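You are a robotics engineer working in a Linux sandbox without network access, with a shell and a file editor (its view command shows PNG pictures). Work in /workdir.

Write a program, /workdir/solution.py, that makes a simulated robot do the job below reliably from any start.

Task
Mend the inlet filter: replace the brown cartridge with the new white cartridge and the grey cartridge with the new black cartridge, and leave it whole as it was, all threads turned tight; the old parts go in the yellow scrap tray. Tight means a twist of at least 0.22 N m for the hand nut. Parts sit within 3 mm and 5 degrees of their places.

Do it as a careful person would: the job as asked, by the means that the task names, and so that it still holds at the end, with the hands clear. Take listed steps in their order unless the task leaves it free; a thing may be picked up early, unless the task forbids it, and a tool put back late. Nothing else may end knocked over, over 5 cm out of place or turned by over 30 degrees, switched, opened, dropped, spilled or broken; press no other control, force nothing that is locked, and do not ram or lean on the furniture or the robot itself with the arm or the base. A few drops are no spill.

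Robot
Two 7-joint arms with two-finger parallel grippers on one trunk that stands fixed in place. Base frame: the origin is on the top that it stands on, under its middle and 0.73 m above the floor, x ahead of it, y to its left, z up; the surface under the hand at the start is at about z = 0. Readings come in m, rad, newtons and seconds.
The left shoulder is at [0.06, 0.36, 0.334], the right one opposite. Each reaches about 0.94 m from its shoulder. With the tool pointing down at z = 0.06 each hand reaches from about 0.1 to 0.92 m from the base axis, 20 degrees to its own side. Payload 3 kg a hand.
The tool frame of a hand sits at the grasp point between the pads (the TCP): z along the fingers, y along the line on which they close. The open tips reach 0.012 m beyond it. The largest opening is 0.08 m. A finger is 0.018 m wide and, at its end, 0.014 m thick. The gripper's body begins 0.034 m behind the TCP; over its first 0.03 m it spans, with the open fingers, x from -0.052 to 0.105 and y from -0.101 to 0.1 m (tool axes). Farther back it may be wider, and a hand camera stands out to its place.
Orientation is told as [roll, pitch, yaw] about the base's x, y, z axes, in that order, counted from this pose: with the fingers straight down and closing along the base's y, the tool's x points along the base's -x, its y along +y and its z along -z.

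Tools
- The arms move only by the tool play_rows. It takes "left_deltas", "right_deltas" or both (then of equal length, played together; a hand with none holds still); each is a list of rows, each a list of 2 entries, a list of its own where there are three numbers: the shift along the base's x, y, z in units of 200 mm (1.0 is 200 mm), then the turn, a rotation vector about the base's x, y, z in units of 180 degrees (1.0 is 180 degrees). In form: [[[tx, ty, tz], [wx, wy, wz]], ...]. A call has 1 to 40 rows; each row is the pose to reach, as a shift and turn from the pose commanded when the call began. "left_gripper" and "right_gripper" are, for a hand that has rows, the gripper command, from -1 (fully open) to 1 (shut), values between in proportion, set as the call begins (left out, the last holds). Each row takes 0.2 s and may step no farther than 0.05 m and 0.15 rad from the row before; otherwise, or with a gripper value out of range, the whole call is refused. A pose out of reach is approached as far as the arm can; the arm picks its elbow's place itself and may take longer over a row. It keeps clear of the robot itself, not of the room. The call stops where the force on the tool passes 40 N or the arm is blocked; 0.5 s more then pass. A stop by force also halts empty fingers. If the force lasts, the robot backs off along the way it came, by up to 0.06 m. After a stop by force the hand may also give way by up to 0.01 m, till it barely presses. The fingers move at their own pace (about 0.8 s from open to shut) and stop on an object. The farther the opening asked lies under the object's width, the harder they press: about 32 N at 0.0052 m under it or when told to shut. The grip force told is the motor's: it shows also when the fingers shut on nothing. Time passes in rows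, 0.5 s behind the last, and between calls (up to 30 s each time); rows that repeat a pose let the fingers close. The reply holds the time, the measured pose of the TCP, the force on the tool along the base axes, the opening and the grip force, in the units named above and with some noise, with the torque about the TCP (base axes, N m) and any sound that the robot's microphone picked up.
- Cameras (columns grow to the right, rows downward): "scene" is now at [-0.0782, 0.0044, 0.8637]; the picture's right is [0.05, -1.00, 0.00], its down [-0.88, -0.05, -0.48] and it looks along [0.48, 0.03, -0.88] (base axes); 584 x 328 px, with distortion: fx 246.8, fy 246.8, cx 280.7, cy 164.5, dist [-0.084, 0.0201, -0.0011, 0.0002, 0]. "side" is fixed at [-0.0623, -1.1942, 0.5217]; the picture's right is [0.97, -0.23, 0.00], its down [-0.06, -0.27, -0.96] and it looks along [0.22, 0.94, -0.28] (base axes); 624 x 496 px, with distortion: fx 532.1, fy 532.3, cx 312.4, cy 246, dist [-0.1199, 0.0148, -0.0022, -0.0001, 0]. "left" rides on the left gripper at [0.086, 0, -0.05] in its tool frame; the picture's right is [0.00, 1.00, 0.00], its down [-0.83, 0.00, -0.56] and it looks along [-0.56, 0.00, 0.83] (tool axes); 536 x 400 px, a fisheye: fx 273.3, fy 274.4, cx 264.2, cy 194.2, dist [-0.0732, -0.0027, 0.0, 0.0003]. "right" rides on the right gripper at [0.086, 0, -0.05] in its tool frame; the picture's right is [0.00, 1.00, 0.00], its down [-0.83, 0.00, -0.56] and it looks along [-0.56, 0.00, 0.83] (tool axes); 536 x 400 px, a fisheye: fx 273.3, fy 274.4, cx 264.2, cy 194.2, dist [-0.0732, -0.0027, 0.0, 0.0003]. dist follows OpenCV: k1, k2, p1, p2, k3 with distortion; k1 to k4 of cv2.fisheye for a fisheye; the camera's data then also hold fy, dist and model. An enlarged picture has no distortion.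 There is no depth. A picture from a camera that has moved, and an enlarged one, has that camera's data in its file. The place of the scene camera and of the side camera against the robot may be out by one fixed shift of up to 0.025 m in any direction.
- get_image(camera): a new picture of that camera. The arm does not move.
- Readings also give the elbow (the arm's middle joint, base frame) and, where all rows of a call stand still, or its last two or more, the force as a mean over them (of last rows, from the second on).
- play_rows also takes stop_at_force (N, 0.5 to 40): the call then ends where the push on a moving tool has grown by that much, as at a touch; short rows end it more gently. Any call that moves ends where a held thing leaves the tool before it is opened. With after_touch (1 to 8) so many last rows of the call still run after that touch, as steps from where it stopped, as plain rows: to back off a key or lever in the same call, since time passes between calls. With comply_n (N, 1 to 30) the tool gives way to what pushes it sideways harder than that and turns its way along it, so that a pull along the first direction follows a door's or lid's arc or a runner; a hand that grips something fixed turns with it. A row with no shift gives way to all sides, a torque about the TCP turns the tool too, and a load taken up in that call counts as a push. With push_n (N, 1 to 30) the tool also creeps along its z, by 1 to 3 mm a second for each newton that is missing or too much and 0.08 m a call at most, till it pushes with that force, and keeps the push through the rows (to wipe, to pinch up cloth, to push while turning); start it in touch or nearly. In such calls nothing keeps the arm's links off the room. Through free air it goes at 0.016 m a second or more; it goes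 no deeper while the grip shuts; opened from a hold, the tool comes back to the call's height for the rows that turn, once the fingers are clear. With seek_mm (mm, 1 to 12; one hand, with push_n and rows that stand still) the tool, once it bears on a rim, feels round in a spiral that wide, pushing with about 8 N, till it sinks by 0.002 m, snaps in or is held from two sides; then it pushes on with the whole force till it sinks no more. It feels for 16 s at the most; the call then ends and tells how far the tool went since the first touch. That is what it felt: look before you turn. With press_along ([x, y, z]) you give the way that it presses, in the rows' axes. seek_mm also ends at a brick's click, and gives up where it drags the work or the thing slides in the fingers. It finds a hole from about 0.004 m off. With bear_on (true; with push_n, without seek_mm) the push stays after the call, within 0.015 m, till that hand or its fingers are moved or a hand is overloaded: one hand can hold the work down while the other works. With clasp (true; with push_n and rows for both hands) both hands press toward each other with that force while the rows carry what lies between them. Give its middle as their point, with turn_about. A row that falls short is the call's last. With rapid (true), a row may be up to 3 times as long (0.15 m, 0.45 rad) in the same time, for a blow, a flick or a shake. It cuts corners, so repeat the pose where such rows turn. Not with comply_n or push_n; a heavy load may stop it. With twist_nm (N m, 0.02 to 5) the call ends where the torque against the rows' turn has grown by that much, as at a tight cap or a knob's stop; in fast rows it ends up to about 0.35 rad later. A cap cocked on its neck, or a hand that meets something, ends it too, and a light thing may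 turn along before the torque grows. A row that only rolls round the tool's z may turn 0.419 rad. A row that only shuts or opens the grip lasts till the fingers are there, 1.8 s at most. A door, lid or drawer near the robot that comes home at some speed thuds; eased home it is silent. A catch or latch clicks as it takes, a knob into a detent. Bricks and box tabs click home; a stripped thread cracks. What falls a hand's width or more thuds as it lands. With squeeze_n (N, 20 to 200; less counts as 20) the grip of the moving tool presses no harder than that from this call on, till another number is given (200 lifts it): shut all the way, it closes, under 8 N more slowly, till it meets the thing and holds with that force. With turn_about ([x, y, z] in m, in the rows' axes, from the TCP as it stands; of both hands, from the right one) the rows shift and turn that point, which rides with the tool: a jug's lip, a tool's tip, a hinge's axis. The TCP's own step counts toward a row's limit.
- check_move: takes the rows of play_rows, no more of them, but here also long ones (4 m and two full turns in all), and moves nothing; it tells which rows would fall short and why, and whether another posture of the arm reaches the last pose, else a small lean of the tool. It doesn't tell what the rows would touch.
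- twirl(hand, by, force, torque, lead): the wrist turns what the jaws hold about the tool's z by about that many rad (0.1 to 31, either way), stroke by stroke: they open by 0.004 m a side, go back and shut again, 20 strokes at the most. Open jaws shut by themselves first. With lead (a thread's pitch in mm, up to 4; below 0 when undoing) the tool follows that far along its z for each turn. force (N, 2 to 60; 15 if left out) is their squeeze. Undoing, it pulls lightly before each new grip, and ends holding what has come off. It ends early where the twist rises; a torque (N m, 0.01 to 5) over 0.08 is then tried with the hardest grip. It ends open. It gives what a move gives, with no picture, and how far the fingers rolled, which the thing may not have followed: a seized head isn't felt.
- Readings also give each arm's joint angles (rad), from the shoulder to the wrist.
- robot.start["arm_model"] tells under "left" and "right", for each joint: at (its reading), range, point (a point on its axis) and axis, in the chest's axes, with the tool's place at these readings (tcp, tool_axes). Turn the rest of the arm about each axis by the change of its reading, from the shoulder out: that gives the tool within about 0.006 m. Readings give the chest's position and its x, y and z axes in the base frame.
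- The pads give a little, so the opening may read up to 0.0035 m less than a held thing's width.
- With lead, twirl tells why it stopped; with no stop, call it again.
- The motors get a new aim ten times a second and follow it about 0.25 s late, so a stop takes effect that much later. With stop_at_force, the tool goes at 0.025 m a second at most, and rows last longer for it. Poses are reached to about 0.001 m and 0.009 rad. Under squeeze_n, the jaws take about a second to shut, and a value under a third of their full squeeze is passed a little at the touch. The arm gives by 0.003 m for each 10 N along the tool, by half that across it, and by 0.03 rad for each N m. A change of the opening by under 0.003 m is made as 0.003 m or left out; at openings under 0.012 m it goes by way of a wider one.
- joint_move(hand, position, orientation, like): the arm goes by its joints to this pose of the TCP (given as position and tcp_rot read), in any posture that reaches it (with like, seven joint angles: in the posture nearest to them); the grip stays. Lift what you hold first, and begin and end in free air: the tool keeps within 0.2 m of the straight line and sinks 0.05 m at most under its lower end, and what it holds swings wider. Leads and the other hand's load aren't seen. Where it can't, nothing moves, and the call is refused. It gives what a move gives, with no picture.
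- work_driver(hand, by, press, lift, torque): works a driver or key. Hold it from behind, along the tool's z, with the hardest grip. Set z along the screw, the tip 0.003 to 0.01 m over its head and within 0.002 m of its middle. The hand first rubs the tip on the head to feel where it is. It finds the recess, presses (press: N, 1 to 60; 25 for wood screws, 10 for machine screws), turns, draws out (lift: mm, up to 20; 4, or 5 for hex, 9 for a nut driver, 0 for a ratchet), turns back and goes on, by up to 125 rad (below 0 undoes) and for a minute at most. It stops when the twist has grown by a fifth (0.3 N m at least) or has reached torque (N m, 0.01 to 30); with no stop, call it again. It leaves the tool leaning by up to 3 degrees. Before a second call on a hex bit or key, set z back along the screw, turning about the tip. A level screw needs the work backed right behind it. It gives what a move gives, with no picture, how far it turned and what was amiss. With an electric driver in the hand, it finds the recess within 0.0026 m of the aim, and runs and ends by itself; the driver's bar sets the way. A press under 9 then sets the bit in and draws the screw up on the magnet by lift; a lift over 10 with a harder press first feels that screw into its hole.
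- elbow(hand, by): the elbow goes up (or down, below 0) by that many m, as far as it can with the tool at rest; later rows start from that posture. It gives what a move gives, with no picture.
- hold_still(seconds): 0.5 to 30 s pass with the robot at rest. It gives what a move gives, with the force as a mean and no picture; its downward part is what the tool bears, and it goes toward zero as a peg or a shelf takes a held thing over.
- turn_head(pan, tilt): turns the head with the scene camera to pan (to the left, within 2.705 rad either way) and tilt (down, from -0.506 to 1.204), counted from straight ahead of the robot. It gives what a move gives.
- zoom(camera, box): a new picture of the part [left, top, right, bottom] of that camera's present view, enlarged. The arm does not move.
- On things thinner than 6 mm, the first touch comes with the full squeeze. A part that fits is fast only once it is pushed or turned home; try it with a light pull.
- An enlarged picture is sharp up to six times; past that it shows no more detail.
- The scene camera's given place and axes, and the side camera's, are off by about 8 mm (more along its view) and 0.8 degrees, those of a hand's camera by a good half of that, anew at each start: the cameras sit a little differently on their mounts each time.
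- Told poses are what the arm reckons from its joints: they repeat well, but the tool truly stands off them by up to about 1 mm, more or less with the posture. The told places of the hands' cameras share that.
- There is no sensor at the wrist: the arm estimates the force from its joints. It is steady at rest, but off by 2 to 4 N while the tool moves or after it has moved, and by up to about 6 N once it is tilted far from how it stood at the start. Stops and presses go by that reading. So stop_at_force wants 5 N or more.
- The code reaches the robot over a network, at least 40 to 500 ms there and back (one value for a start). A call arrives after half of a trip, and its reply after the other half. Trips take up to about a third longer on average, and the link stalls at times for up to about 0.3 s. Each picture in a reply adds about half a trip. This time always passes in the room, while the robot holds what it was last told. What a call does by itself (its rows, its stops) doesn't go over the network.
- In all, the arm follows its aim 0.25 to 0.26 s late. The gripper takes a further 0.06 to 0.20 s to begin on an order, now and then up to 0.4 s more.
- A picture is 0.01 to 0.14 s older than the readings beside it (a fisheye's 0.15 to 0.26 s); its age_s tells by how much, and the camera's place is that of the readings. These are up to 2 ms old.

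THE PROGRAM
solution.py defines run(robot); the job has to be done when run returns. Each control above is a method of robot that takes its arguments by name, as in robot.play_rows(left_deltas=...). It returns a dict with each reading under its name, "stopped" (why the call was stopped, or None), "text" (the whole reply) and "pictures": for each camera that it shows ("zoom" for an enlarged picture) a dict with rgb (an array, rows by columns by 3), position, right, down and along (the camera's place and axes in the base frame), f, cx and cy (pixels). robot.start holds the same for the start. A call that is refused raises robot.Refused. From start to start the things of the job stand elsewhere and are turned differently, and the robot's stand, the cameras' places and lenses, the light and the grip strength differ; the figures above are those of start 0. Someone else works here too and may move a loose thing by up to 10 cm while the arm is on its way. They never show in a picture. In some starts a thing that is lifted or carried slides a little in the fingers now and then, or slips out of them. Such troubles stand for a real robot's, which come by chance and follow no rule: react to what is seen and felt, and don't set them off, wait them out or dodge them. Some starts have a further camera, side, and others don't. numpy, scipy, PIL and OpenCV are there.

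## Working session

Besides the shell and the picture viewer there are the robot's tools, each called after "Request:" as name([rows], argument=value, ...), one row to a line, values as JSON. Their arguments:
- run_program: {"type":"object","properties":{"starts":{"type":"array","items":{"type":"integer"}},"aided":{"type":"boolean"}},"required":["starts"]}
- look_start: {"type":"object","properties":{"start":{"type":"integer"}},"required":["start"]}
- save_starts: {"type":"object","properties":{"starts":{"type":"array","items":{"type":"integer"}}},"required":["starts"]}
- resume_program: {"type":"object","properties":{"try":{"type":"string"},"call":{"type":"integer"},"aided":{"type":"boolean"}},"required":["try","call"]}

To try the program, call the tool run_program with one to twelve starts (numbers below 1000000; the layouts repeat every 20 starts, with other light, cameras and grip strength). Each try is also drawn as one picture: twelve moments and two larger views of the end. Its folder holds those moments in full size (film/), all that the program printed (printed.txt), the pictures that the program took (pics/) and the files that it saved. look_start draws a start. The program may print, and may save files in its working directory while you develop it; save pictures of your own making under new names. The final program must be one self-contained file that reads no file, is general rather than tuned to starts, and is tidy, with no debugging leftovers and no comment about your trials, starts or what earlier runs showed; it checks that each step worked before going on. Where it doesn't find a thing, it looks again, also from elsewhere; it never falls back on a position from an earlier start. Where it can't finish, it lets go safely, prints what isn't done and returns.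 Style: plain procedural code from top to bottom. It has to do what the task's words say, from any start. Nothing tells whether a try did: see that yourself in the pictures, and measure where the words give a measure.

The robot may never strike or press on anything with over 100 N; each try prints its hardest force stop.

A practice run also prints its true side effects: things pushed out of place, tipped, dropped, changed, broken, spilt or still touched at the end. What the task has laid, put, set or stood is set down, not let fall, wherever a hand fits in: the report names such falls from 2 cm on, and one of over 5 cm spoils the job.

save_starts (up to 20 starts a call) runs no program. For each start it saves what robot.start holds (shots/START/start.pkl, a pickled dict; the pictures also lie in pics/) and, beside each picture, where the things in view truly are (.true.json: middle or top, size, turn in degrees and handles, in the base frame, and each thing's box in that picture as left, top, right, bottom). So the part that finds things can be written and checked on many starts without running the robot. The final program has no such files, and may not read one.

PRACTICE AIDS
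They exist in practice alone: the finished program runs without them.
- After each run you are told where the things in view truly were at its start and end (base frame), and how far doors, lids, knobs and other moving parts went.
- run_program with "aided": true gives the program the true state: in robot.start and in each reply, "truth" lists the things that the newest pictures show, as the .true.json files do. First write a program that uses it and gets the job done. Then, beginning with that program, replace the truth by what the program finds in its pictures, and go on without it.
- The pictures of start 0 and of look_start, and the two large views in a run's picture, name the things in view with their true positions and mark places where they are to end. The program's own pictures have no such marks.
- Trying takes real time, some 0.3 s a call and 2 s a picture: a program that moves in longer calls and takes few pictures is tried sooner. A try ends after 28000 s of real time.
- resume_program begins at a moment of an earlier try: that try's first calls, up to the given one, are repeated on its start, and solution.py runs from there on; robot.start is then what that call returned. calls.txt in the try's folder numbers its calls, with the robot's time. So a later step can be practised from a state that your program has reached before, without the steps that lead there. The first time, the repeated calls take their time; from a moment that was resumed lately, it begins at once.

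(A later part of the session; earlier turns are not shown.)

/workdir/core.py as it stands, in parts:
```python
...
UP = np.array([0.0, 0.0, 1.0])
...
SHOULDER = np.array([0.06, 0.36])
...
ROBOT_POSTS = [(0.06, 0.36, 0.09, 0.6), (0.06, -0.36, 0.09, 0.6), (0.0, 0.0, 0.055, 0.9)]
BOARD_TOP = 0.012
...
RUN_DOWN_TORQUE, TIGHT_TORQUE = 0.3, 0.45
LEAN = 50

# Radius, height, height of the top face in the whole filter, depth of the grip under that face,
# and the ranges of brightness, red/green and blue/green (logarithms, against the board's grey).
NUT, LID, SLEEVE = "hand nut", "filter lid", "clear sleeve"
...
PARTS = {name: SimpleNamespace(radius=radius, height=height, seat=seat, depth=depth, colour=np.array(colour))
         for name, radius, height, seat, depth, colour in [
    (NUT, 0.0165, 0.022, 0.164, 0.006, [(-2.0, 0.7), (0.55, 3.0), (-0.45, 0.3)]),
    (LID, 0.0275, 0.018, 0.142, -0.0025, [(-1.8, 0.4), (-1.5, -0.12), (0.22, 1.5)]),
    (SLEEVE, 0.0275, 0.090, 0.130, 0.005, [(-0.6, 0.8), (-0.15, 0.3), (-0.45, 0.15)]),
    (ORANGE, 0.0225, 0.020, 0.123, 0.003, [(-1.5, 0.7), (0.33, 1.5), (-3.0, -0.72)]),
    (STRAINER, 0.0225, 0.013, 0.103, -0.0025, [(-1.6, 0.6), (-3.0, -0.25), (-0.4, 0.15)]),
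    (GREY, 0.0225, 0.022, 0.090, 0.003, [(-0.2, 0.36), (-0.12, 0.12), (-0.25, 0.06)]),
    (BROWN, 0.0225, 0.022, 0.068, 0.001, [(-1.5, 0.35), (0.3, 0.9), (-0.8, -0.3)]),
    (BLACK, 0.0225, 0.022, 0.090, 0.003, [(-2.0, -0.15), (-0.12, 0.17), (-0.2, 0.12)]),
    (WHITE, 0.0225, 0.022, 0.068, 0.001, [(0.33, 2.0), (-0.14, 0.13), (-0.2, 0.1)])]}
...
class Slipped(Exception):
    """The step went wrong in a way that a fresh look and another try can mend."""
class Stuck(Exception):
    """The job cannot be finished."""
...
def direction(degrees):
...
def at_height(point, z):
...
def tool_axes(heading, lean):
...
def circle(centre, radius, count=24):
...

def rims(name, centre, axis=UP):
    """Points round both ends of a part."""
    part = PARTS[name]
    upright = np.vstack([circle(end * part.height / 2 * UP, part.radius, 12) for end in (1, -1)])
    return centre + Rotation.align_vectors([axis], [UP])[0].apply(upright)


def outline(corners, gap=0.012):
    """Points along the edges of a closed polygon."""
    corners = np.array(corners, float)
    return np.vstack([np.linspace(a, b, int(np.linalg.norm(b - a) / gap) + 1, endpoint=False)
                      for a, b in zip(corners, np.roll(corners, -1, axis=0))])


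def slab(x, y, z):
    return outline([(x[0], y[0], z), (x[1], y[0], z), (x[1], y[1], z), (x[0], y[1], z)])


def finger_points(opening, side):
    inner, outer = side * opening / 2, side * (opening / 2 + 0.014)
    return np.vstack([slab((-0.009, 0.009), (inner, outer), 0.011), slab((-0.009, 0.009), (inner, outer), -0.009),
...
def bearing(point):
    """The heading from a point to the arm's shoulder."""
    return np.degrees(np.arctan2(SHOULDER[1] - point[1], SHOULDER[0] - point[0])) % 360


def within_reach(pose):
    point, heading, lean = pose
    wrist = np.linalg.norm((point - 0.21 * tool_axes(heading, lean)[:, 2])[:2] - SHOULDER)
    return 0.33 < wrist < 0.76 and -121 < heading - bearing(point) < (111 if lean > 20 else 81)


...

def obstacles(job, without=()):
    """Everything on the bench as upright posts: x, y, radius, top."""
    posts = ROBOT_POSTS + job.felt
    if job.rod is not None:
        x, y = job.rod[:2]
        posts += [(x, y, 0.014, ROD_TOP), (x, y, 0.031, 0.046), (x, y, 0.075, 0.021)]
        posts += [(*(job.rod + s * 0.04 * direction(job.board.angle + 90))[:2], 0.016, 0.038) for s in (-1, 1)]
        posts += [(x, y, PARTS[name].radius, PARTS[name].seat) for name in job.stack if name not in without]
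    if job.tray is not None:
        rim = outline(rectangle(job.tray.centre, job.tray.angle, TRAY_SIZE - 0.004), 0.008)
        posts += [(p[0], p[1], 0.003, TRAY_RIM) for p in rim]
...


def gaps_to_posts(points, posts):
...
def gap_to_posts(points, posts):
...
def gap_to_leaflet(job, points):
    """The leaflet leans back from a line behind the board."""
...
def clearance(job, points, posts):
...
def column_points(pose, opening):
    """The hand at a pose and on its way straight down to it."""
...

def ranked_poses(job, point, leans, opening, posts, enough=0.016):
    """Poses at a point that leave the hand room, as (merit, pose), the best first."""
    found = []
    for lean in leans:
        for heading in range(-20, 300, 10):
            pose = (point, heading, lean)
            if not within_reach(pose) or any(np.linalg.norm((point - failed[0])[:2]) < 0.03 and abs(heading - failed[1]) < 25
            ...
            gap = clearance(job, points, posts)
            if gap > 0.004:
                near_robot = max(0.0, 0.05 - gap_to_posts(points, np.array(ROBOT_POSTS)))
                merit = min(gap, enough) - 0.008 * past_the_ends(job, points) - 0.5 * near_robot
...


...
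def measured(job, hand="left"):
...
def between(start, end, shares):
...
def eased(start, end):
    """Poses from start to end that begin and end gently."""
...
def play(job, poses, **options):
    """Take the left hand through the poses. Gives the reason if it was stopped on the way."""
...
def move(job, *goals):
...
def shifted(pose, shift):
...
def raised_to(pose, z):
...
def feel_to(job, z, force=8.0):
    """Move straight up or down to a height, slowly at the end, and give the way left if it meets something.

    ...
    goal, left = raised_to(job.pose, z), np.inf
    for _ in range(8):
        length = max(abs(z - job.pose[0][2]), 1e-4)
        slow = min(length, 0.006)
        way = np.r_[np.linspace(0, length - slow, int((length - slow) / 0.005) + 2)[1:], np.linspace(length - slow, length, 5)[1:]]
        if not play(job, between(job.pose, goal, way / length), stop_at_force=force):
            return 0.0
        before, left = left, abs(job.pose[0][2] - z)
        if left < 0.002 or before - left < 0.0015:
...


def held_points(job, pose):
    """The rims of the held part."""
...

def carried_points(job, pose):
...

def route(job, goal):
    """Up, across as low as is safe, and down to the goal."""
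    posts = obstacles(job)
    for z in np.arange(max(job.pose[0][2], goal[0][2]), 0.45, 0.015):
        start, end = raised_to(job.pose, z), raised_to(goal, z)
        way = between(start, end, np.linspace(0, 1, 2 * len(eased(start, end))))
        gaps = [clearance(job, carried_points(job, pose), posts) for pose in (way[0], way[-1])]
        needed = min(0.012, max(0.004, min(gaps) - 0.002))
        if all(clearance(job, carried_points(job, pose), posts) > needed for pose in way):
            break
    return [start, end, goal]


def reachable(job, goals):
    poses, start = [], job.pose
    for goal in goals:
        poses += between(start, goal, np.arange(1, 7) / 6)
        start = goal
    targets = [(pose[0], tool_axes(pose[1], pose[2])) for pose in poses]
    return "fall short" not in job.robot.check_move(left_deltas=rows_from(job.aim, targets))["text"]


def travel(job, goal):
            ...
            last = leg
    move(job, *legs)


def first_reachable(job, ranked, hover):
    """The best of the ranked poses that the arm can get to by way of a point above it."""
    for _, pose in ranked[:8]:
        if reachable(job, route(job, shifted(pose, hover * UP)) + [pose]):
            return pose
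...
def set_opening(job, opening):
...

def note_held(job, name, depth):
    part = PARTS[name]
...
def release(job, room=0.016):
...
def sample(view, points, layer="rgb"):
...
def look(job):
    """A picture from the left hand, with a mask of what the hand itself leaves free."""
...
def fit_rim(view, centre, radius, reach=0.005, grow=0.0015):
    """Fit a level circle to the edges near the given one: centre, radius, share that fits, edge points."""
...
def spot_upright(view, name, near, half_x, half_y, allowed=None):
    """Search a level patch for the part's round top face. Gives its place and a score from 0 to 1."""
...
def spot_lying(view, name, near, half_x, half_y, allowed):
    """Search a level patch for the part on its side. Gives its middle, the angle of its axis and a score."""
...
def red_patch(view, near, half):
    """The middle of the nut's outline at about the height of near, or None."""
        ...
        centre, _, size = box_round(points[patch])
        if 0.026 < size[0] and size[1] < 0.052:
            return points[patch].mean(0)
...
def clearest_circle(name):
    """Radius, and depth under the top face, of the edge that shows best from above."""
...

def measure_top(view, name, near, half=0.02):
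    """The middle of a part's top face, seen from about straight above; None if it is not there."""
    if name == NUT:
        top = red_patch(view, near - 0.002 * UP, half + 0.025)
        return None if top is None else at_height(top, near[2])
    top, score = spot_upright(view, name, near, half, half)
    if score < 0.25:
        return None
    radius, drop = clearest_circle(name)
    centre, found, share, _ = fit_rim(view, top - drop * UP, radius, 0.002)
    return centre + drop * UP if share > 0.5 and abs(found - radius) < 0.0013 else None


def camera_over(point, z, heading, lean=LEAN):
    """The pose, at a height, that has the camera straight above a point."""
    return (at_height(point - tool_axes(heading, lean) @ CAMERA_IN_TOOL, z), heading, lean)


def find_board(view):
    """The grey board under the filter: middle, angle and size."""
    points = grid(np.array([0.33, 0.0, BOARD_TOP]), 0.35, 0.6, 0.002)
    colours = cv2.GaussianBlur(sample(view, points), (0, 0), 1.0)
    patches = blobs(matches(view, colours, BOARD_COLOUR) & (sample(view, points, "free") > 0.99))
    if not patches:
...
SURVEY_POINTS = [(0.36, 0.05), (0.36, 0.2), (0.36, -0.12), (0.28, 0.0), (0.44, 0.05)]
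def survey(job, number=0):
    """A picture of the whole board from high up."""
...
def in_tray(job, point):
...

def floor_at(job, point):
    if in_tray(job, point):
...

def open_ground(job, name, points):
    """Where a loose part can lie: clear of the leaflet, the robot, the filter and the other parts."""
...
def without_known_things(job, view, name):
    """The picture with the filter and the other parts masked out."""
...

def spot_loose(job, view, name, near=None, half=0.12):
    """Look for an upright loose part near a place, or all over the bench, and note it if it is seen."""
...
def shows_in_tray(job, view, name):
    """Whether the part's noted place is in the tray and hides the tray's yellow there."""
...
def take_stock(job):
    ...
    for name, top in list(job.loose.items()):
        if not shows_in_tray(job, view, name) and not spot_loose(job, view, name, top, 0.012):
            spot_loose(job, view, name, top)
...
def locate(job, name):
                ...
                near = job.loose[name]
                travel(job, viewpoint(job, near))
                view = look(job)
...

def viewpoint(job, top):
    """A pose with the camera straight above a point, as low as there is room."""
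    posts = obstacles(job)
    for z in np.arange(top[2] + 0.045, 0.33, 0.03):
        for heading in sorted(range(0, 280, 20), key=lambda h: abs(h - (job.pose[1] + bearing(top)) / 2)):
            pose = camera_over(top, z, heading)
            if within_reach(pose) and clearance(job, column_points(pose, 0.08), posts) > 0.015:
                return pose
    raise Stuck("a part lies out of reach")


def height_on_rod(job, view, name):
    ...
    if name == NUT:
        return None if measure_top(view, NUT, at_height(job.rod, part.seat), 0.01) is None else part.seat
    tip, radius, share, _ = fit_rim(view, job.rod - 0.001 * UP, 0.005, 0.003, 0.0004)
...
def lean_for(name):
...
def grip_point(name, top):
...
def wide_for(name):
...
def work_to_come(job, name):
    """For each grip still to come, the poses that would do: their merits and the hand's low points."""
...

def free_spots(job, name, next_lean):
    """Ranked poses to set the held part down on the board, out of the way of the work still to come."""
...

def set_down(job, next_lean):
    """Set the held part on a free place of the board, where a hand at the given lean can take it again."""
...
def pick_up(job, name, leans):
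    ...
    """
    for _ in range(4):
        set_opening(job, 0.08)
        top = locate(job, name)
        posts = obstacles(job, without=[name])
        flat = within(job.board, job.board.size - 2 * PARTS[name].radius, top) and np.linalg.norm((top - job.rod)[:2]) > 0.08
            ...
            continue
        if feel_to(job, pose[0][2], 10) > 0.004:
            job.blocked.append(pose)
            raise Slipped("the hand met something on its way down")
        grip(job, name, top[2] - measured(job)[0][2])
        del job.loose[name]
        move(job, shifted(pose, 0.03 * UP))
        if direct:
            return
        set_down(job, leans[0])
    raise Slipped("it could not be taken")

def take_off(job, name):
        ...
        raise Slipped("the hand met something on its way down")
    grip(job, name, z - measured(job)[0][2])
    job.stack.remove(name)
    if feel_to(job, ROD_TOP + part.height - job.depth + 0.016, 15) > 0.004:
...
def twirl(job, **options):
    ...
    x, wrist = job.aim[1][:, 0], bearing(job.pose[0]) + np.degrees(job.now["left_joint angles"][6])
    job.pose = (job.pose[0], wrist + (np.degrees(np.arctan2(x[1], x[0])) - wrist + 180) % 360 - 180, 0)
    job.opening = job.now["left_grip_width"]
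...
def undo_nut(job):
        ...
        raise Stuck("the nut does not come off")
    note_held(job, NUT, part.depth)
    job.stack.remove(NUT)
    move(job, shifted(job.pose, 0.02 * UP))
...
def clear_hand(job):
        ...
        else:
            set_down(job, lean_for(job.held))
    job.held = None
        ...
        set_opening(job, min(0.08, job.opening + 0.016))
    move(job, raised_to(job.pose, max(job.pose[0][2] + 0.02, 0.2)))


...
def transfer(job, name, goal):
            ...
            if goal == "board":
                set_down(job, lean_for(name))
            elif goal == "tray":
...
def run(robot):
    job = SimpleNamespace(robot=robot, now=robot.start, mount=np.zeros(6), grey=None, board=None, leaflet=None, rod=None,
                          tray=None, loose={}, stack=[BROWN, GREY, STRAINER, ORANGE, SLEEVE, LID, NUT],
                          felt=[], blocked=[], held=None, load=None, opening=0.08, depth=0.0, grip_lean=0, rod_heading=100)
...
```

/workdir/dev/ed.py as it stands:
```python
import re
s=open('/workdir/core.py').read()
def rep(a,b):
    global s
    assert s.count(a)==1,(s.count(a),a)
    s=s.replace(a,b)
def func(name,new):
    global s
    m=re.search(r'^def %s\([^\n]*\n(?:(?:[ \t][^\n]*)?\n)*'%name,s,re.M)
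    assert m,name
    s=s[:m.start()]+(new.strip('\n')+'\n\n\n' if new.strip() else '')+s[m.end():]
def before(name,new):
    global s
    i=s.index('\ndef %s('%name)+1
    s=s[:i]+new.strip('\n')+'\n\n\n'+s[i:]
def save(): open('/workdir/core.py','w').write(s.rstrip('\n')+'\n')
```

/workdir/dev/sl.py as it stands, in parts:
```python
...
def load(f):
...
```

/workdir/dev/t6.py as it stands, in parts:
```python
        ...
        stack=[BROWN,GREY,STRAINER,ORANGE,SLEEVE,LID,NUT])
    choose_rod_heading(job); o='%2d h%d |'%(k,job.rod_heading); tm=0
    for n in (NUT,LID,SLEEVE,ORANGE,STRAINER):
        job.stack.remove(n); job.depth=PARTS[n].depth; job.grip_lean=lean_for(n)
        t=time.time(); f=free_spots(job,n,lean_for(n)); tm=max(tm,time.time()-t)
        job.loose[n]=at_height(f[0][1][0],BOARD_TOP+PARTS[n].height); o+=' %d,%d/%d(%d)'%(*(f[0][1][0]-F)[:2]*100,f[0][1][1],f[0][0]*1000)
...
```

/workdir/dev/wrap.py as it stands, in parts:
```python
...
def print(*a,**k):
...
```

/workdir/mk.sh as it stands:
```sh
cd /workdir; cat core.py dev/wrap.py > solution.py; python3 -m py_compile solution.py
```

```bash
cd /workdir && python3 - <<'E'
exec(open('dev/ed.py').read())
rep("[(-1.8, 0.4), (-1.5, -0.12), (0.22, 1.5)]","[(-1.8, 0.55), (-1.5, -0.1), (0.18, 1.5)]")
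rep("[(-1.5, 0.7), (0.33, 1.5), (-3.0, -0.72)]","[(-1.5, 0.7), (0.16, 1.5), (-3.0, -0.4)]")
rep("[(-1.6, 0.6), (-3.0, -0.25), (-0.4, 0.15)]","[(-1.6, 0.7), (-3.0, -0.14), (-0.4, 0.15)]")
rep("[(-0.2, 0.36), (-0.12, 0.12), (-0.25, 0.06)]","[(-0.25, 0.7), (-0.14, 0.14), (-0.25, 0.12)]")
rep("[(-1.5, 0.35), (0.3, 0.9), (-0.8, -0.3)]","[(-1.5, 0.45), (0.25, 0.9), (-0.95, -0.22)]")
rep("[(-2.0, -0.15), (-0.12, 0.17), (-0.2, 0.12)]","[(-2.0, -0.08), (-0.12, 0.17), (-0.2, 0.12)]")
rep("LEAN = 50\n","LEAN = 50\nQUARTER_TURN = {-30: 52, 52: -30}\n")
func('rims','''
def rims(name, centre, axis=UP):
    """Points round both ends of a part."""
    part = PARTS[name]
    ring = circle(np.zeros(3), part.radius, 12)[:, :2] @ np.linalg.svd(axis[None])[2][1:]
    return np.vstack([centre + ring + end * part.height / 2 * axis for end in (1, -1)])


def half_height(name, axis):
    """How far a part reaches under its middle."""
    return PARTS[name].height / 2 * abs(axis[2]) + PARTS[name].radius * np.linalg.norm(axis[:2])


def on_its_side(axis):
    return abs(axis[2]) < 0.5


def heading_of(vector):
    return np.degrees(np.arctan2(vector[1], vector[0]))
''')
rep("    return np.degrees(np.arctan2(SHOULDER[1] - point[1], SHOULDER[0] - point[0])) % 360","    return heading_of(SHOULDER - point[:2]) % 360")
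rep("(np.degrees(np.arctan2(x[1], x[0])) - wrist + 180)","(heading_of(x) - wrist + 180)")
rep("return 0.33 < wrist < 0.76 and -121 < heading - bearing(point) < (111 if lean > 20 else 81)","return 0.33 - 0.05 * (lean < 0) < wrist < 0.76 and -121 < heading - bearing(point) < (111 if abs(lean) > 20 else 81)")
# move within/in_tray/floor_at up to the obstacle section
import re
blk=''
for n in ('within','in_tray','floor_at'):
    m=re.search(r'^def %s\([^\n]*\n(?:(?:[ \t][^\n]*)?\n)*'%n,s,re.M); blk+=m.group(0); s=s[:m.start()]+s[m.end():]
before('obstacles',blk)
rep("def ranked_poses(job, point, leans, opening, posts, enough=0.016):","def ranked_poses(job, point, leans, opening, posts, enough=0.016, headings=range(-20, 300, 10)):")
rep("        for heading in range(-20, 300, 10):\n            pose = (point, heading, lean)","        for heading in headings:\n            pose = (point, heading, lean)")
rep("            if gap > 0.004:\n","            if gap > 0.004 and points[:, 2].min() > floor_at(job, point):\n")
func('held_points','''
def held_place(job, pose):
    """The middle and the axis of the held part with the hand at a pose."""
    axes = tool_axes(pose[1], pose[2])
    return pose[0] + axes @ job.load[0], axes @ job.load[1]


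def held_points(job, pose):
    return rims(job.held, *held_place(job, pose))
''')
func('note_held','''
def note_held(job, name, centre, axis=UP):
    axes, offset = tool_axes(job.pose[1], job.pose[2]), centre - measured(job)[0]
    job.held, job.load, job.grip_lean = name, (offset @ axes, axis @ axes), job.pose[2]
    job.depth = offset[2] + PARTS[name].height / 2
''')
func('grip','''
def grip(job, name, centre, axis=UP):
    job.now = job.robot.play_rows(left_deltas=[[[0, 0, 0], [0, 0, 0]]] * 4, left_gripper=1.0, squeeze_n=35)
    job.opening = job.now["left_grip_width"]
    by_its_ends = abs(axis @ job.aim[1][:, 1]) > 0.7
    if abs(job.opening - (PARTS[name].height if by_its_ends else 2 * PARTS[name].radius)) > 0.004:
        raise Slipped("the fingers did not close on it")
    note_held(job, name, centre, axis)
    print("   grip", name, job.now["time"], job.now["left_position"], job.opening, job.now["left_grip_force"])
''')
rep("    grip(job, name, z - measured(job)[0][2])\n","    grip(job, name, at_height(job.rod, z - part.height / 2))\n")
rep("    note_held(job, NUT, part.depth)\n","    note_held(job, NUT, job.pose[0] + (part.depth - part.height / 2) * UP)\n")
func('measure_top','''
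def measure_top(view, name, near, half=0.02):
    """The middle of a part's upper face, seen from about straight above; None if it is not there."""
    top, score = spot_upright(view, name, near, half, half)
    if score < (0.5 if name == NUT else 0.3):
        return None
    if name == NUT:
        top = red_patch(view, top - 0.002 * UP, 0.03)
        return None if top is None else at_height(top, near[2])
    radius, drop = clearest_circle(name)
    centre, found, share, _ = fit_rim(view, top - drop * UP, radius, 0.002)
    return centre + drop * UP if share > 0.5 and abs(found - radius) < (0.003 if name == SLEEVE else 0.002) else None


def upside_down(view, name, top):
    """Only the nut and the lid have ends that differ: the nut's hole shows, or the lid's rim lies lower."""
    if name == LID:
        print("   lid rim", fit_rim(view, top, PARTS[LID].radius, 0.002)[1:3])
        return fit_rim(view, top, PARTS[LID].radius, 0.002)[1] < 0.0266
    middle, face = (np.median(sample(view, circle(top, radius)[None])[..., 0]) for radius in (0.0025, 0.011))
    if name == NUT: print("   nut middle", middle, face)
    return name == NUT and middle < 0.7 * face
''')
rep("        return None if measure_top(view, NUT, at_height(job.rod, part.seat), 0.01) is None else part.seat","        return None if red_patch(view, at_height(job.rod, part.seat), 0.035) is None else part.seat")
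func('spot_loose','''
def note_loose(job, name, centre, axis):
    """Note a loose part by its highest point and, unless it stands upright, by the way that its top end points."""
    if on_its_side(axis):
        axis = direction(heading_of(axis))
        job.fallen[name] = axis
    else:
        axis = UP
        job.fallen.pop(name, None)
    job.loose[name] = at_height(centre, floor_at(job, centre) + 2 * half_height(name, axis))


def forget_loose(job, name):
    job.loose.pop(name, None)
    job.fallen.pop(name, None)


def spot_loose(job, view, name, near=None, half=0.12, may_lie=False, ruled_out=()):
    """Look for a loose part near a place, or all over the bench, and note it if it is seen."""
    if near is None:
        near, half = job.board.centre, 0.48
    part, floor, view = PARTS[name], floor_at(job, near), without_known_things(job, view, name)

    def allowed(points):
        return open_ground(job, name, points, ruled_out)

    place, score = spot_upright(view, name, at_height(near, floor + part.height), min(half, 0.3), half, allowed)
    axis, height = UP, part.height
    print("   spot", name, half, np.round(place, 3), round(float(score), 2))
    if may_lie and score < 0.55:
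        centre, angle, match = spot_lying(view, name, at_height(near, floor + part.radius), min(half, 0.3), half, allowed)
        print("   spot lying", name, half, np.round(centre, 3), angle, round(float(match), 2))
        if match > max(0.38, score + 0.1):
            place, score, axis, height = centre, match, direction(angle), part.radius
            axis = axis if axis @ job.fallen.get(name, axis) >= 0 else -axis
    if score > 0.3:
        share = (floor_at(job, place) + height - view["at"][2]) / (place[2] - view["at"][2])
        note_loose(job, name, view["at"] + (place - view["at"]) * share, axis)
    return score > 0.3
''')
func('open_ground','''
def open_ground(job, name, points, ruled_out):
    """Where a loose part can lie: clear of the leaflet, the robot, the filter and the other parts."""
    ground = gap_to_leaflet(job, points * [1, 1, 0]) > 0.008
    others = [(*top[:2], PARTS[other].radius, 0) for other, top in job.loose.items() if other != name]
    for x, y, radius, _ in ROBOT_POSTS + [(*job.rod[:2], 0.031, 0)] + others + [(*place[:2], 0.01, 0) for place in ruled_out]:
        ground &= np.hypot(points[..., 0] - x, points[..., 1] - y) > radius + 0.008
    return ground
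''')
func('locate','''
def look_closely(job, name):
    """Look straight down on a loose part and bring its note up to date. Tells whether it was seen."""
    for _ in range(3):
        near = job.loose[name]
        pose = viewpoint(job, near)
        if pose is None:
            break
        travel(job, pose)
        view = look(job)
        top = measure_top(view, name, at_height(near, floor_at(job, near) + PARTS[name].height), 0.012)
        if top is not None:
            note_loose(job, name, top, UP)
            if upside_down(view, name, top):
                job.fallen[name] = -UP
            return True
        if not spot_loose(job, view, name, near, may_lie=True):
            break
        if name in job.fallen and np.linalg.norm((job.loose[name] - near)[:2]) < 0.012:
            return True
    return False


def locate(job, name):
    """Find a loose part: where it was noted, else anywhere on the bench, from one place after another."""
    ruled_out = []
    for number in range(2 * len(SURVEY_POINTS)):
        if name in job.loose:
            noted = job.loose[name]
            if look_closely(job, name):
                return job.loose[name]
            ruled_out += [noted] * (number > 0)
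            forget_loose(job, name)
        spot_loose(job, survey(job, number // 2), name, may_lie=True, ruled_out=ruled_out)
    raise Stuck("the %s was not found" % name)
''')
func('viewpoint','''
def viewpoint(job, top):
    """A pose with the camera straight above a point, as low as there is room; None if there is none."""
    posts, found = obstacles(job), []
    for z in np.arange(top[2] + 0.045, 0.33, 0.03):
        for heading in sorted(range(0, 280, 20), key=lambda h: abs(h - (job.pose[1] + bearing(top)) / 2)):
            pose = camera_over(top, z, heading)
            if len(found) < 8 and within_reach(pose) and clearance(job, column_points(pose, 0.08), posts) > 0.015:
                found.append((0.0, pose))
    return first_reachable(job, found, 0.0)
''')
func('free_spots','''
def turning_poses(job, name, centre, axis, posts):
    """Ranked poses to grip a fallen part so that a change of lean gives it a quarter turn towards upright."""
    part = PARTS[name]
    along = part.height / 2 - min(0.006, part.height - 0.0155)
    if not on_its_side(axis):
        return ranked_poses(job, centre + along * UP, list(QUARTER_TURN), wide_for(name), posts)
    ranked = [entry for lean in QUARTER_TURN
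              for entry in ranked_poses(job, centre + along * axis + 0.002 * UP, [lean], wide_for(name), posts,
                                        headings=heading_of(axis) + 180 * (lean > 0) + np.array([-360, 0, 360]))]
    return sorted(ranked, key=lambda entry: -entry[0])


def free_spots(job, lean, next_lean):
    """Ranked poses to set the held part down on the board, out of the way of the work still to come."""
    name, part, board = job.held, PARTS[job.held], job.board
    posts, work = obstacles(job, without=[name]), work_to_come(job, name)
    offset, axis = held_place(job, (np.zeros(3), 0, lean))
    z, upright = BOARD_TOP + half_height(name, axis) - offset[2], not on_its_side(axis)
    radius = part.radius if upright else np.hypot(part.radius, part.height / 2 + abs(offset[0]))
    spots = []
    for ahead in np.linspace(-1, 1, 9) * (board.size[0] / 2 - radius - 0.016):
        for aside in np.linspace(-1, 1, 25) * (board.size[1] / 2 - radius - 0.02):
            spot = board.centre + ahead * direction(board.angle) + aside * direction(board.angle + 90)
            room = gap_to_posts(spot, posts) - radius
            if room > 0.012 and not in_tray(job, spot):
                post = np.array([(*spot[:2], radius, BOARD_TOP + part.height)])
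                loss = sum(merits.max() - np.minimum(merits, gaps_to_posts(points, post).min(1)).max() for merits, points in work)
                spots.append((0.3 * min(room, 0.03) - loss - 0.01 * np.linalg.norm((spot - job.rod)[:2]), spot))
    found = []
    for worth, spot in sorted(spots, key=lambda entry: -entry[0]):
        if len(found) >= 6 and worth + 0.015 < found[0][0]:
            break
        for merit, pose in ranked_poses(job, at_height(spot, z), [lean], job.opening + 0.018, posts)[:1 if upright else None]:
            if upright:
                later = ranked_poses(job, grip_point(name, spot + part.height * UP), [next_lean], wide_for(name), posts)
            else:
                later = turning_poses(job, name, *held_place(job, pose), posts)
            if later:
                found = sorted(found + [(worth + min(merit, later[0][0]), pose)], key=lambda entry: -entry[0])
                break
    return found
''')
func('set_down','''
def set_down(job, lean, next_lean):
    """Set the held part on a free place of the board, where a hand at the next lean can take it again."""
    name = job.held
    pose = first_reachable(job, free_spots(job, lean, next_lean), 0.04)
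    if pose is None:
        raise Slipped("there is no free place for it on the board")
    print("   park", name, np.round(pose[0], 3), pose[1:])
    travel(job, shifted(pose, 0.025 * UP))
    if feel_to(job, pose[0][2] + 0.0005) > 0.011:
        job.felt.append((*pose[0][:2], 0.04, 0.035))
        raise Slipped("something is in the way on the board")
    note_loose(job, name, *held_place(job, pose))
    release(job)
    move(job, shifted(pose, 0.045 * UP))


def close_on(job, name, pose, centre, axis):
    """Go down round a loose part, grip it and lift it."""
    if feel_to(job, pose[0][2], 10) > 0.004:
        job.blocked.append(pose)
        raise Slipped("the hand met something on its way down")
    grip(job, name, centre, axis)
    forget_loose(job, name)
    move(job, shifted(pose, 0.03 * UP))


def right_part(job, name, next_lean):
    """Give a fallen part a quarter turn towards upright; where there is no room for that, move it to a free place."""
    part, axis, posts = PARTS[name], job.fallen[name], obstacles(job, without=[name])
    centre = job.loose[name] - half_height(name, axis) * UP
    pose, opening = first_reachable(job, turning_poses(job, name, centre, axis, posts), 0.04), wide_for(name)
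    lean = pose and QUARTER_TURN[pose[2]]
    if on_its_side(axis):
        both_ways = heading_of(axis) + np.arange(-360, 541, 180)
        grips = [(centre + higher * UP, width + 0.016, headings) for higher in (0.002, 0.008)
                 for width, headings in ((2 * part.radius, both_ways), (part.height, both_ways + 90)) if width < 0.06]
    else:
        grips = [(job.loose[name] + higher * UP, opening, range(-20, 300, 10)) for higher in (-0.004, 0.002)]
    for point, width, headings in grips:
        if pose is None:
            pose = first_reachable(job, ranked_poses(job, point, [0, 15, -15, 30], width, posts, headings=headings), 0.04)
            opening, lean = width, pose and pose[2]
    if pose is None:
        raise Stuck("there is no room for the hand at the %s" % name)
    print("   right", name, np.round(pose[0], 4), pose[1:], axis, lean)
    travel(job, shifted(pose, 0.045 * UP))
    set_opening(job, opening)
    close_on(job, name, pose, centre, axis)
    set_down(job, lean, next_lean)
''')
rep("""    for _ in range(4):
        set_opening(job, 0.08)
        top = locate(job, name)
""","""    for _ in range(8):
        set_opening(job, 0.08)
        top = locate(job, name)
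        if name in job.fallen:
            right_part(job, name, leans[0])
            continue
""")
rep("""        if feel_to(job, pose[0][2], 10) > 0.004:
            job.blocked.append(pose)
            raise Slipped("the hand met something on its way down")
        grip(job, name, top[2] - measured(job)[0][2])
        del job.loose[name]
        move(job, shifted(pose, 0.03 * UP))
        if direct:
            return
        set_down(job, leans[0])
""","""        close_on(job, name, pose, job.loose[name] - PARTS[name].height / 2 * UP, UP)
        if direct:
            return
        set_down(job, pose[2], leans[0])
""")
rep("set_down(job, lean_for(job.held))","set_down(job, job.grip_lean, lean_for(job.held))")
rep("set_down(job, lean_for(name))","set_down(job, job.grip_lean, lean_for(name))")
rep("    move(job, raised_to(job.pose, max(job.pose[0][2] + 0.02, 0.2)))\n","    play(job, eased(job.pose, raised_to(job.pose, max(job.pose[0][2] + 0.02, 0.2))))\n")
rep("tray=None, loose={},","tray=None, loose={}, fallen={},")
rep("        if not shows_in_tray(job, view, name) and not spot_loose(job, view, name, top, 0.012):","        if name not in job.fallen and not shows_in_tray(job, view, name) and not spot_loose(job, view, name, top, 0.012):")
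save()
E
sed -i 's/job.stack.remove(n); job.depth=PARTS\[n\].depth; job.grip_lean=lean_for(n)/job.stack.remove(n); job.held=n; job.opening=2*PARTS[n].radius-0.002; A=tool_axes(180,lean_for(n)); job.load=((PARTS[n].depth-PARTS[n].height\/2)*UP@A,UP@A)/; s/free_spots(job,n,lean_for(n))/free_spots(job,lean_for(n),lean_for(n))/' dev/t6.py; sh mk.sh; python3 dev/t6.py 7 0 5
cat > dev/inject.py <<'E'

# ---- development: spoil the parking of some parts, to practise the recovery
_set_down=set_down; _todo=dict(PLAN)
def set_down(job,lean,next_lean):
    name=job.held; how=_todo.pop(name,None)
    if how is None: return _set_down(job,lean,next_lean)
    print('INJECT',name,how)
    if how=='flip':
        _set_down(job,lean,next_lean)
        for k in range(2):
            locate(job,name)
            if k==0: job.fallen[name]=-UP
            if name in job.fallen: right_part(job,name,next_lean)
        forget_loose(job,name); raise Slipped('injected flip')
    dx,dy,z,h,l=how
    p=at_height(job.rod+[dx,dy,0],z); move(job,raised_to(job.pose,0.22),(at_height(p,0.22),h,l),(p,h,l))
    release(job); raise Slipped('injected drop')
E
cat > mki.sh <<'E'
cd /workdir; (cat core.py; echo; echo "PLAN=$1"; cat dev/inject.py dev/wrap.py) > solution.py; python3 -m py_compile solution.py
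E
sh mki.sh "{NUT:'flip',LID:'flip',SLEEVE:(0.0,-0.12,0.2,120,-20),ORANGE:(0.04,0.2,0.06,150,-25)}"
```

```text
 7 h110 | -5,-13/110(23) 0,17/200(22) -9,17/130(22) 2,31/120(20) -9,-26/210(18) | 140/30(4) 220/36(5) | UP170/0(15) UP90/15(12) 210(12) 120(14) 130(15) 120(15) 110(15) t3.9
 0 h110 | -10,7/120(23) -9,-10/110(23) -9,17/130(22) 0,18/130(22) -9,-23/180(20) | 220/36(4) 40/30(3) | UP160/0(15) 70(13) 180(14) 130(15) 130(15) 110(15) 120(15) t2.4
 5 h110 | -7,-10/100(23) -7,20/90(22) 0,25/150(22) -7,-18/170(16) 4,20/100(12) | 220/30(2) 50/30(2) | 220(6) UP100/0(15) 100(13) 170(9) 150(15) 130(15) 100(15) t4.4
```

Request:
run_program(starts=[4], aided=true)

```text
start 4: the program ran to its end; ended at 364 s after 92 calls; force stops 0; side effects: none; picture: runs/023_start4/film.png
truly, at the start (base frame, m): white cartridge middle [0.393, 0.237, 0.023], turned 48.0 degrees; black cartridge middle [0.296, 0.245, 0.023], turned -26.0 degrees; strainer disc middle [0.322, 0.025, 0.097], turned -90.0 degrees; orange cartridge middle [0.322, 0.025, 0.113], turned -90.0 degrees; clear sleeve middle [0.322, 0.025, 0.085], turned -90.0 degrees; filter lid middle [0.322, 0.025, 0.133], turned -90.0 degrees; hand nut middle [0.322, 0.025, 0.153], turned -90.0 degrees; brown cartridge middle [0.322, 0.025, 0.057], turned -90.0 degrees; grey cartridge middle [0.322, 0.025, 0.079], turned -90.0 degrees; scrap tray top [0.392, -0.195, 0.016], turned -90.0 degrees; filter leaflet middle [0.589, 0.053, 0.133], turned -90.0 degrees; yellow scrap tray middle [0.392, -0.195, 0.023], turned -90.0 degrees; filter head middle [0.322, 0.025, 0.084], turned -90.0 degrees; small yellow t-shirt middle [0.407, 0.529, 0.028], its own corners (two of the hem, then the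 upper outer ends) [[0.344, 0.547, 0.002], [0.373, 0.46, 0.002], [0.403, 0.433, 0.001], [0.363, 0.611, 0.001]], the middle of its top edge [0.507, 0.508, 0.002], 20% lying open; grey work board middle [0.322, 0.025, 0.011], turned -90.0 degrees
truly, at the end (base frame, m): white cartridge middle [0.393, 0.237, 0.023], turned 48.0 degrees; black cartridge middle [0.296, 0.245, 0.023], turned -26.0 degrees; strainer disc middle [0.322, 0.025, 0.097], turned -89.0 degrees; orange cartridge middle [0.322, 0.025, 0.113], turned -89.0 degrees; clear sleeve middle [0.322, 0.025, 0.085], turned -89.0 degrees; filter lid middle [0.322, 0.025, 0.133], turned -89.0 degrees; hand nut middle [0.089, -0.261, 0.017], turned 30.0 degrees; brown cartridge middle [0.322, 0.025, 0.057], turned -89.0 degrees; grey cartridge middle [0.322, 0.025, 0.079], turned -89.0 degrees; scrap tray top [0.392, -0.195, 0.016], turned -90.0 degrees; filter leaflet middle [0.589, 0.053, 0.133], turned -90.0 degrees; filter head middle [0.322, 0.025, 0.084], turned -89.0 degrees; grey work board middle [0.322, 0.025, 0.011], turned -90.0 degrees; yellow scrap tray middle [0.392, -0.195, 0.023], turned -90.0 degrees
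truly, parts that move: teal gift box inner wall turns from 90 (shut) to 0 (open) degrees: -0 at the start, -0 to -0 on the way, -0 at the end
The hand nut: it left the fingers. Trying again.
Stopped: the hand nut was not found. Not done: hand nut to the board.
```

```bash
cd /workdir && sed -n '/STEP hand nut board/,$p' runs/023_start4/log.txt | grep -v "twirl\|white\|black\|tray" | cut -c1-210 | head -24; python3 dev/pic.py v/a.png 2 0 023_start4:$(grep "by survey" runs/023_start4/log.txt | sed 's/.*#//; s/ .*//' | tail -3 | head -1)+$(grep "by survey" runs/023_start4/log.txt | sed 's/.*#//; s/ .*//' | sed -n 4p)
```

```text
STEP hand nut board 41.0
      #23 picture by survey
INJECT hand nut flip
   park hand nut [ 0.27  -0.108  0.028] (110, 0)
      #38 picture by look_closely
        true hand nut [ 271. -108.   23.    0.] was [322.  25. 153.   0.]
   nut middle 109.634766 124.95703
   right hand nut [ 0.2711 -0.1088  0.028 ] (170, -30) [-0. -0. -1.] 52
   grip hand nut 278.9 [0.2715, -0.1091, 0.0279] 0.0325 36.8
   park hand nut [ 0.273 -0.157  0.03 ] (0, 52)
      #47 stop in play<move<travel<set_down<set_down: stopped in row 17 (left hand): the held thing left the tool; the commanded pose is now the measured one 300.3 [0.2726, -0.149, 0.4177] [-0.2, 0.6, 0.1] 0.00
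      #47 ['heard: thud']
The hand nut: it left the fingers. Trying again.
      #52 picture by look_at_rod
        true hand nut [  89. -261.   17.   90.] was [ 271. -108.   23.    0.]
      #54 picture by look_at_rod
      #56 picture by look_at_rod
      #59 picture by survey
      #63 picture by survey
   spot hand nut 0.48 [ 0.102 -0.247  0.034] 0.6
      #66 picture by survey
   spot hand nut 0.48 [ 0.106 -0.24   0.034] 0.24
   spot lying hand nut 0.48 [ 0.079 -0.264  0.028] 20 0.24
      #69 picture by survey
```

View /workdir/v/a.png

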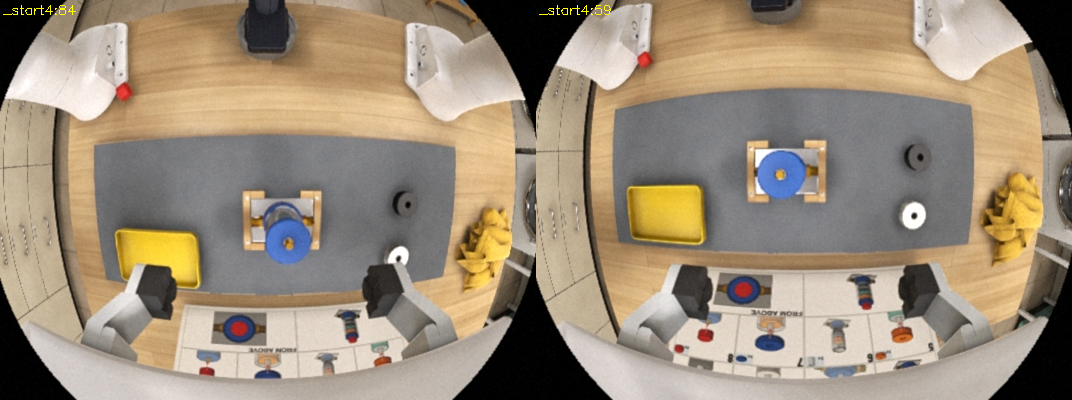

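```bash
cd /workdir && python3 - <<'E'
exec(open('dev/ed.py').read())
func('route','''
def route(job, goal):
    """The corners of a way to the goal: up, across as low as is safe, and down. A load is also kept low by slanting."""
    posts = obstacles(job)[len(ROBOT_POSTS):]

    def room(pose):
        return clearance(job, carried_points(job, pose), posts) if len(posts) else 1.0

    def clear(start, end, needed):
        return all(room(pose) > needed for pose in between(start, end, np.linspace(0, 1, 2 * len(eased(start, end)))))

    slants = [(0.6, 1), (0.3, 1)] if goal[0][2] > job.pose[0][2] else [(0, 0.4), (0, 0.7)]
    for z in np.arange(max(job.pose[0][2], goal[0][2]), 0.45, 0.015):
        start, end = raised_to(job.pose, z), raised_to(goal, z)
        if clear(start, end, min(0.012, max(0.004, min(room(start), room(end)) - 0.002))):
            break
    for shares in slants if job.held else []:
        first, last = between(start, end, shares)
        if (clear(job.pose, first, 0.014) if shares[0] else clear(last, goal, 0.014)):
            return [first, last, goal]
    return [start, end, goal]
''')
rep('''    for _, pose in ranked[:8]:
        if reachable(job, route(job, shifted(pose, hover * UP)) + [pose]):''','''    for _, pose in ranked[:10]:
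        if reachable(job, route(job, shifted(pose, hover * UP)) + [pose]):''')
func('viewpoint','''
def viewpoint(job, top):
    """A pose with the camera straight above a point, as low as there is room; None if there is none."""
    posts = obstacles(job)
    for z in np.arange(top[2] + 0.045, 0.33, 0.03):
        poses = [camera_over(top, z, heading, lean) for lean in (LEAN, 25)
                 for heading in sorted(range(0, 280, 20), key=lambda h: abs(h - (job.pose[1] + bearing(top)) / 2))]
        ranked = [(0.0, pose) for pose in poses if within_reach(pose) and clearance(job, column_points(pose, 0.08), posts) > 0.015]
        pose = first_reachable(job, ranked[::2], 0.0)
        if pose is not None:
            return pose
    return None
''')
rep("    move(job, *legs)\n","    if job.held: print('   carry', [np.round(p[0][2] * 1000) for p in [job.pose] + legs], [round(p[1]) for p in [job.pose] + legs])\n    move(job, *legs)\n")
rep("""        for merit, pose in ranked_poses(job, at_height(spot, z), [lean], job.opening + 0.018, posts)[:1 if upright else None]:
""","""        ranked = [(merit - 3e-5 * abs(pose[1] - job.pose[1]), pose)
                  for merit, pose in ranked_poses(job, at_height(spot, z), [lean], job.opening + 0.018, posts)]
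        for merit, pose in sorted(ranked, key=lambda entry: -entry[0])[:1 if upright else None]:
""")
save()
E
sed -i 's/choose_rod_heading(job);/choose_rod_heading(job); job.pose=(job.rod,110,50);/' dev/t6.py
sh mki.sh "{NUT:'flip',LID:'flip',SLEEVE:(0.0,-0.12,0.2,120,-20),ORANGE:(0.04,0.2,0.06,150,-25)}"; python3 dev/t6.py 4; python3 dev/pic.py v/a.png 1 0 023_start4:38:188,180,348,340
```

```text
 4 h110 | -5,-13/110(23) -9,-20/150(19) 2,28/110(20) -9,13/90(14) -9,-31/170(10) | 220/36(3) 50/42(4) | 90(9) 80(11) 170(6) 90(8) 150(15) 150(14) 110(15) t3.0
```

Request:
run_program(starts=[2], aided=true)

```text
start 2: the program ran to its end; ended at 392 s after 100 calls; force stops 0; side effects: none; picture: runs/024_start2/film.png
truly, at the start (base frame, m): white cartridge middle [0.41, 0.274, 0.023], turned 36.0 degrees; black cartridge middle [0.313, 0.285, 0.023], turned 103.0 degrees; strainer disc middle [0.272, -0.025, 0.097], turned -90.0 degrees; orange cartridge middle [0.272, -0.025, 0.113], turned -90.0 degrees; clear sleeve middle [0.272, -0.025, 0.085], turned -90.0 degrees; filter lid middle [0.272, -0.025, 0.133], turned -90.0 degrees; hand nut middle [0.272, -0.025, 0.153], turned -90.0 degrees; brown cartridge middle [0.272, -0.025, 0.057], turned -90.0 degrees; grey cartridge middle [0.272, -0.025, 0.079], turned -90.0 degrees; scrap tray top [0.342, -0.245, 0.016], turned -90.0 degrees; filter leaflet middle [0.544, -0.006, 0.133], turned -90.0 degrees; yellow scrap tray middle [0.342, -0.245, 0.023], turned -90.0 degrees; blue handkerchief middle [0.801, 0.353, 0.071], its own corners [[0.741, 0.231, 0.071], [0.918, 0.29, 0.071], [0.86, 0.469, 0.071], [0.683, 0.41, 0.071]], 100% lying open; small yellow t-shirt middle [0.357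, 0.479, 0.028], its own corners (two of the hem, then the upper outer ends) [[0.294, 0.497, 0.002], [0.323, 0.41, 0.002], [0.353, 0.383, 0.001], [0.313, 0.561, 0.001]], the middle of its top edge [0.457, 0.458, 0.002], 20% lying open
truly, at the end (base frame, m): white cartridge middle [0.41, 0.274, 0.023], turned 36.0 degrees; black cartridge middle [0.313, 0.285, 0.023], turned 103.0 degrees; strainer disc middle [0.272, -0.025, 0.097], turned -90.0 degrees; orange cartridge middle [0.272, -0.025, 0.113], turned -90.0 degrees; clear sleeve middle [0.272, -0.025, 0.085], turned -90.0 degrees; filter lid middle [0.272, -0.025, 0.133], turned -90.0 degrees; hand nut middle [0.3, 0.158, 0.029], turned -40.0 degrees; brown cartridge middle [0.272, -0.025, 0.057], turned -90.0 degrees; grey cartridge middle [0.272, -0.025, 0.079], turned -90.0 degrees; scrap tray top [0.342, -0.245, 0.016], turned -90.0 degrees; filter leaflet middle [0.544, -0.006, 0.133], turned -90.0 degrees; filter head middle [0.272, -0.025, 0.084], turned -90.0 degrees; grey work board middle [0.272, -0.025, 0.011], turned -90.0 degrees
Stopped: the hand nut was not found. Not done: hand nut to the board.
```

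```bash
cd /workdir && sed -n '/STEP hand nut board/,$p' runs/024_start2/log.txt | grep -v "twirl\|white\|black\|tray" | cut -c1-160 | head -32; python3 dev/pic.py v/a.png 4 320 024_start2:$(grep "by look_closely" runs/024_start2/log.txt | sed 's/.*#//; s/ .*//' | head -4 | paste -sd+):188,180,348,340
```

```text
STEP hand nut board 45.6
      #23 picture by survey
INJECT hand nut flip
   park hand nut [0.3   0.107 0.028] (210, 0)
   carry [np.float64(192.0), np.float64(192.0), np.float64(53.0)] [210, 210, 210]
      #38 picture by look_closely
        true hand nut [300. 108.  23.   0.] was [272. -25. 153.   0.]
   nut middle 199.27539 179.75146
   right hand nut [0.3004 0.1084 0.028 ] (90, -30) [-0. -0. -1.] 52
   grip hand nut 290.5 [0.3003, 0.1082, 0.0283] 0.0334 36.1
   park hand nut [0.298 0.157 0.03 ] (50, 52)
   carry [np.float64(58.0), np.float64(58.0), np.float64(55.0)] [90, 74, 50]
      #53 picture by look_closely
        true hand nut [300. 158.  29.  90.] was [300. 108.  23.   0.]
   spot hand nut 0.12 [0.3   0.158 0.034] 0.64
      #56 picture by look_closely
   spot hand nut 0.12 [0.3   0.158 0.034] 0.6
      #59 picture by look_closely
   spot hand nut 0.12 [0.3   0.158 0.034] 0.61
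      #62 picture by survey
   spot hand nut 0.48 [0.301 0.157 0.034] 0.75
      #65 picture by look_closely
   spot hand nut 0.12 [0.3   0.157 0.034] 0.61
      #68 picture by look_closely
   spot hand nut 0.12 [0.3   0.158 0.034] 0.61
      #71 picture by look_closely
   spot hand nut 0.12 [0.3   0.158 0.034] 0.63
      #74 picture by survey
   spot hand nut 0.48 [0.314 0.144 0.034] 0.09
   spot lying hand nut 0.48 [0.298 0.171 0.028] 164 0.19
      #77 picture by survey
   spot hand nut 0.48 [0.284 0.167 0.034] 0.05
```

View /workdir/v/a.png

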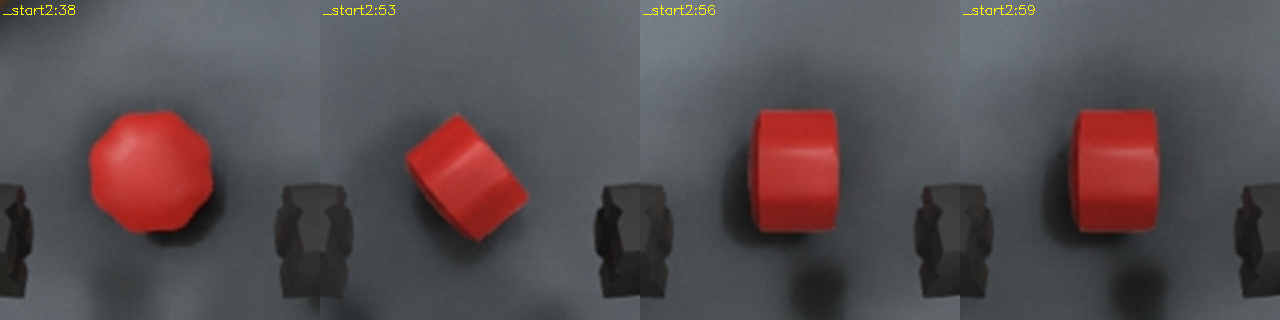

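```bash
cd /workdir && python3 - <<'E'
exec(open('dev/ed.py').read())
func('spot_loose','''
def spot_loose(job, view, name, near=None, half=0.12, upright=True, lying=False, ruled_out=()):
    """Look for a loose part near a place, or all over the bench, and note it if it is seen."""
    if near is None:
        near, half = job.board.centre, 0.48
    part, floor, view = PARTS[name], floor_at(job, near), without_known_things(job, view, name)

    def allowed(points):
        return open_ground(job, name, points, ruled_out)

    place, score, axis, height = near, 0.0, UP, part.height
    if upright:
        place, score = spot_upright(view, name, at_height(near, floor + height), min(half, 0.3), half, allowed)
        print("   spot", name, half, np.round(place, 3), round(float(score), 2))
    if lying and score < 0.7:
        centre, angle, match = spot_lying(view, name, at_height(near, floor + part.radius), min(half, 0.3), half, allowed)
        print("   spot lying", name, half, np.round(centre, 3), angle, round(float(match), 2))
        if match > max(0.38 if upright else 0.52, score + 0.1):
            place, score, axis, height = centre, match, direction(angle), part.radius
            axis = axis if axis @ job.fallen.get(name, axis) >= 0 else -axis
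    if score > 0.3:
        share = (floor_at(job, place) + height - view["at"][2]) / (place[2] - view["at"][2])
        note_loose(job, name, view["at"] + (place - view["at"]) * share, axis)
    return score > 0.3
''')
rep("""        if not spot_loose(job, view, name, near, may_lie=True):
            break
        if name in job.fallen and np.linalg.norm((job.loose[name] - near)[:2]) < 0.012:
            return True
""","""        if spot_loose(job, view, name, near, 0.02, upright=False, lying=True):
            return True
        if not spot_loose(job, view, name, near, lying=True):
            break
""")
rep("may_lie=True, ruled_out","lying=True, ruled_out")
rep("if 0.026 < size[0]","if 0.028 < size[0]")
rep("[np.round(p[0][2] * 1000) for p in","[int(p[0][2] * 1000) for p in")
save()
E
sh mki.sh "{NUT:'flip',LID:'flip',SLEEVE:(0.0,-0.12,0.2,120,-20),ORANGE:(0.04,0.2,0.06,150,-25)}"
```

```text
(no output)
```

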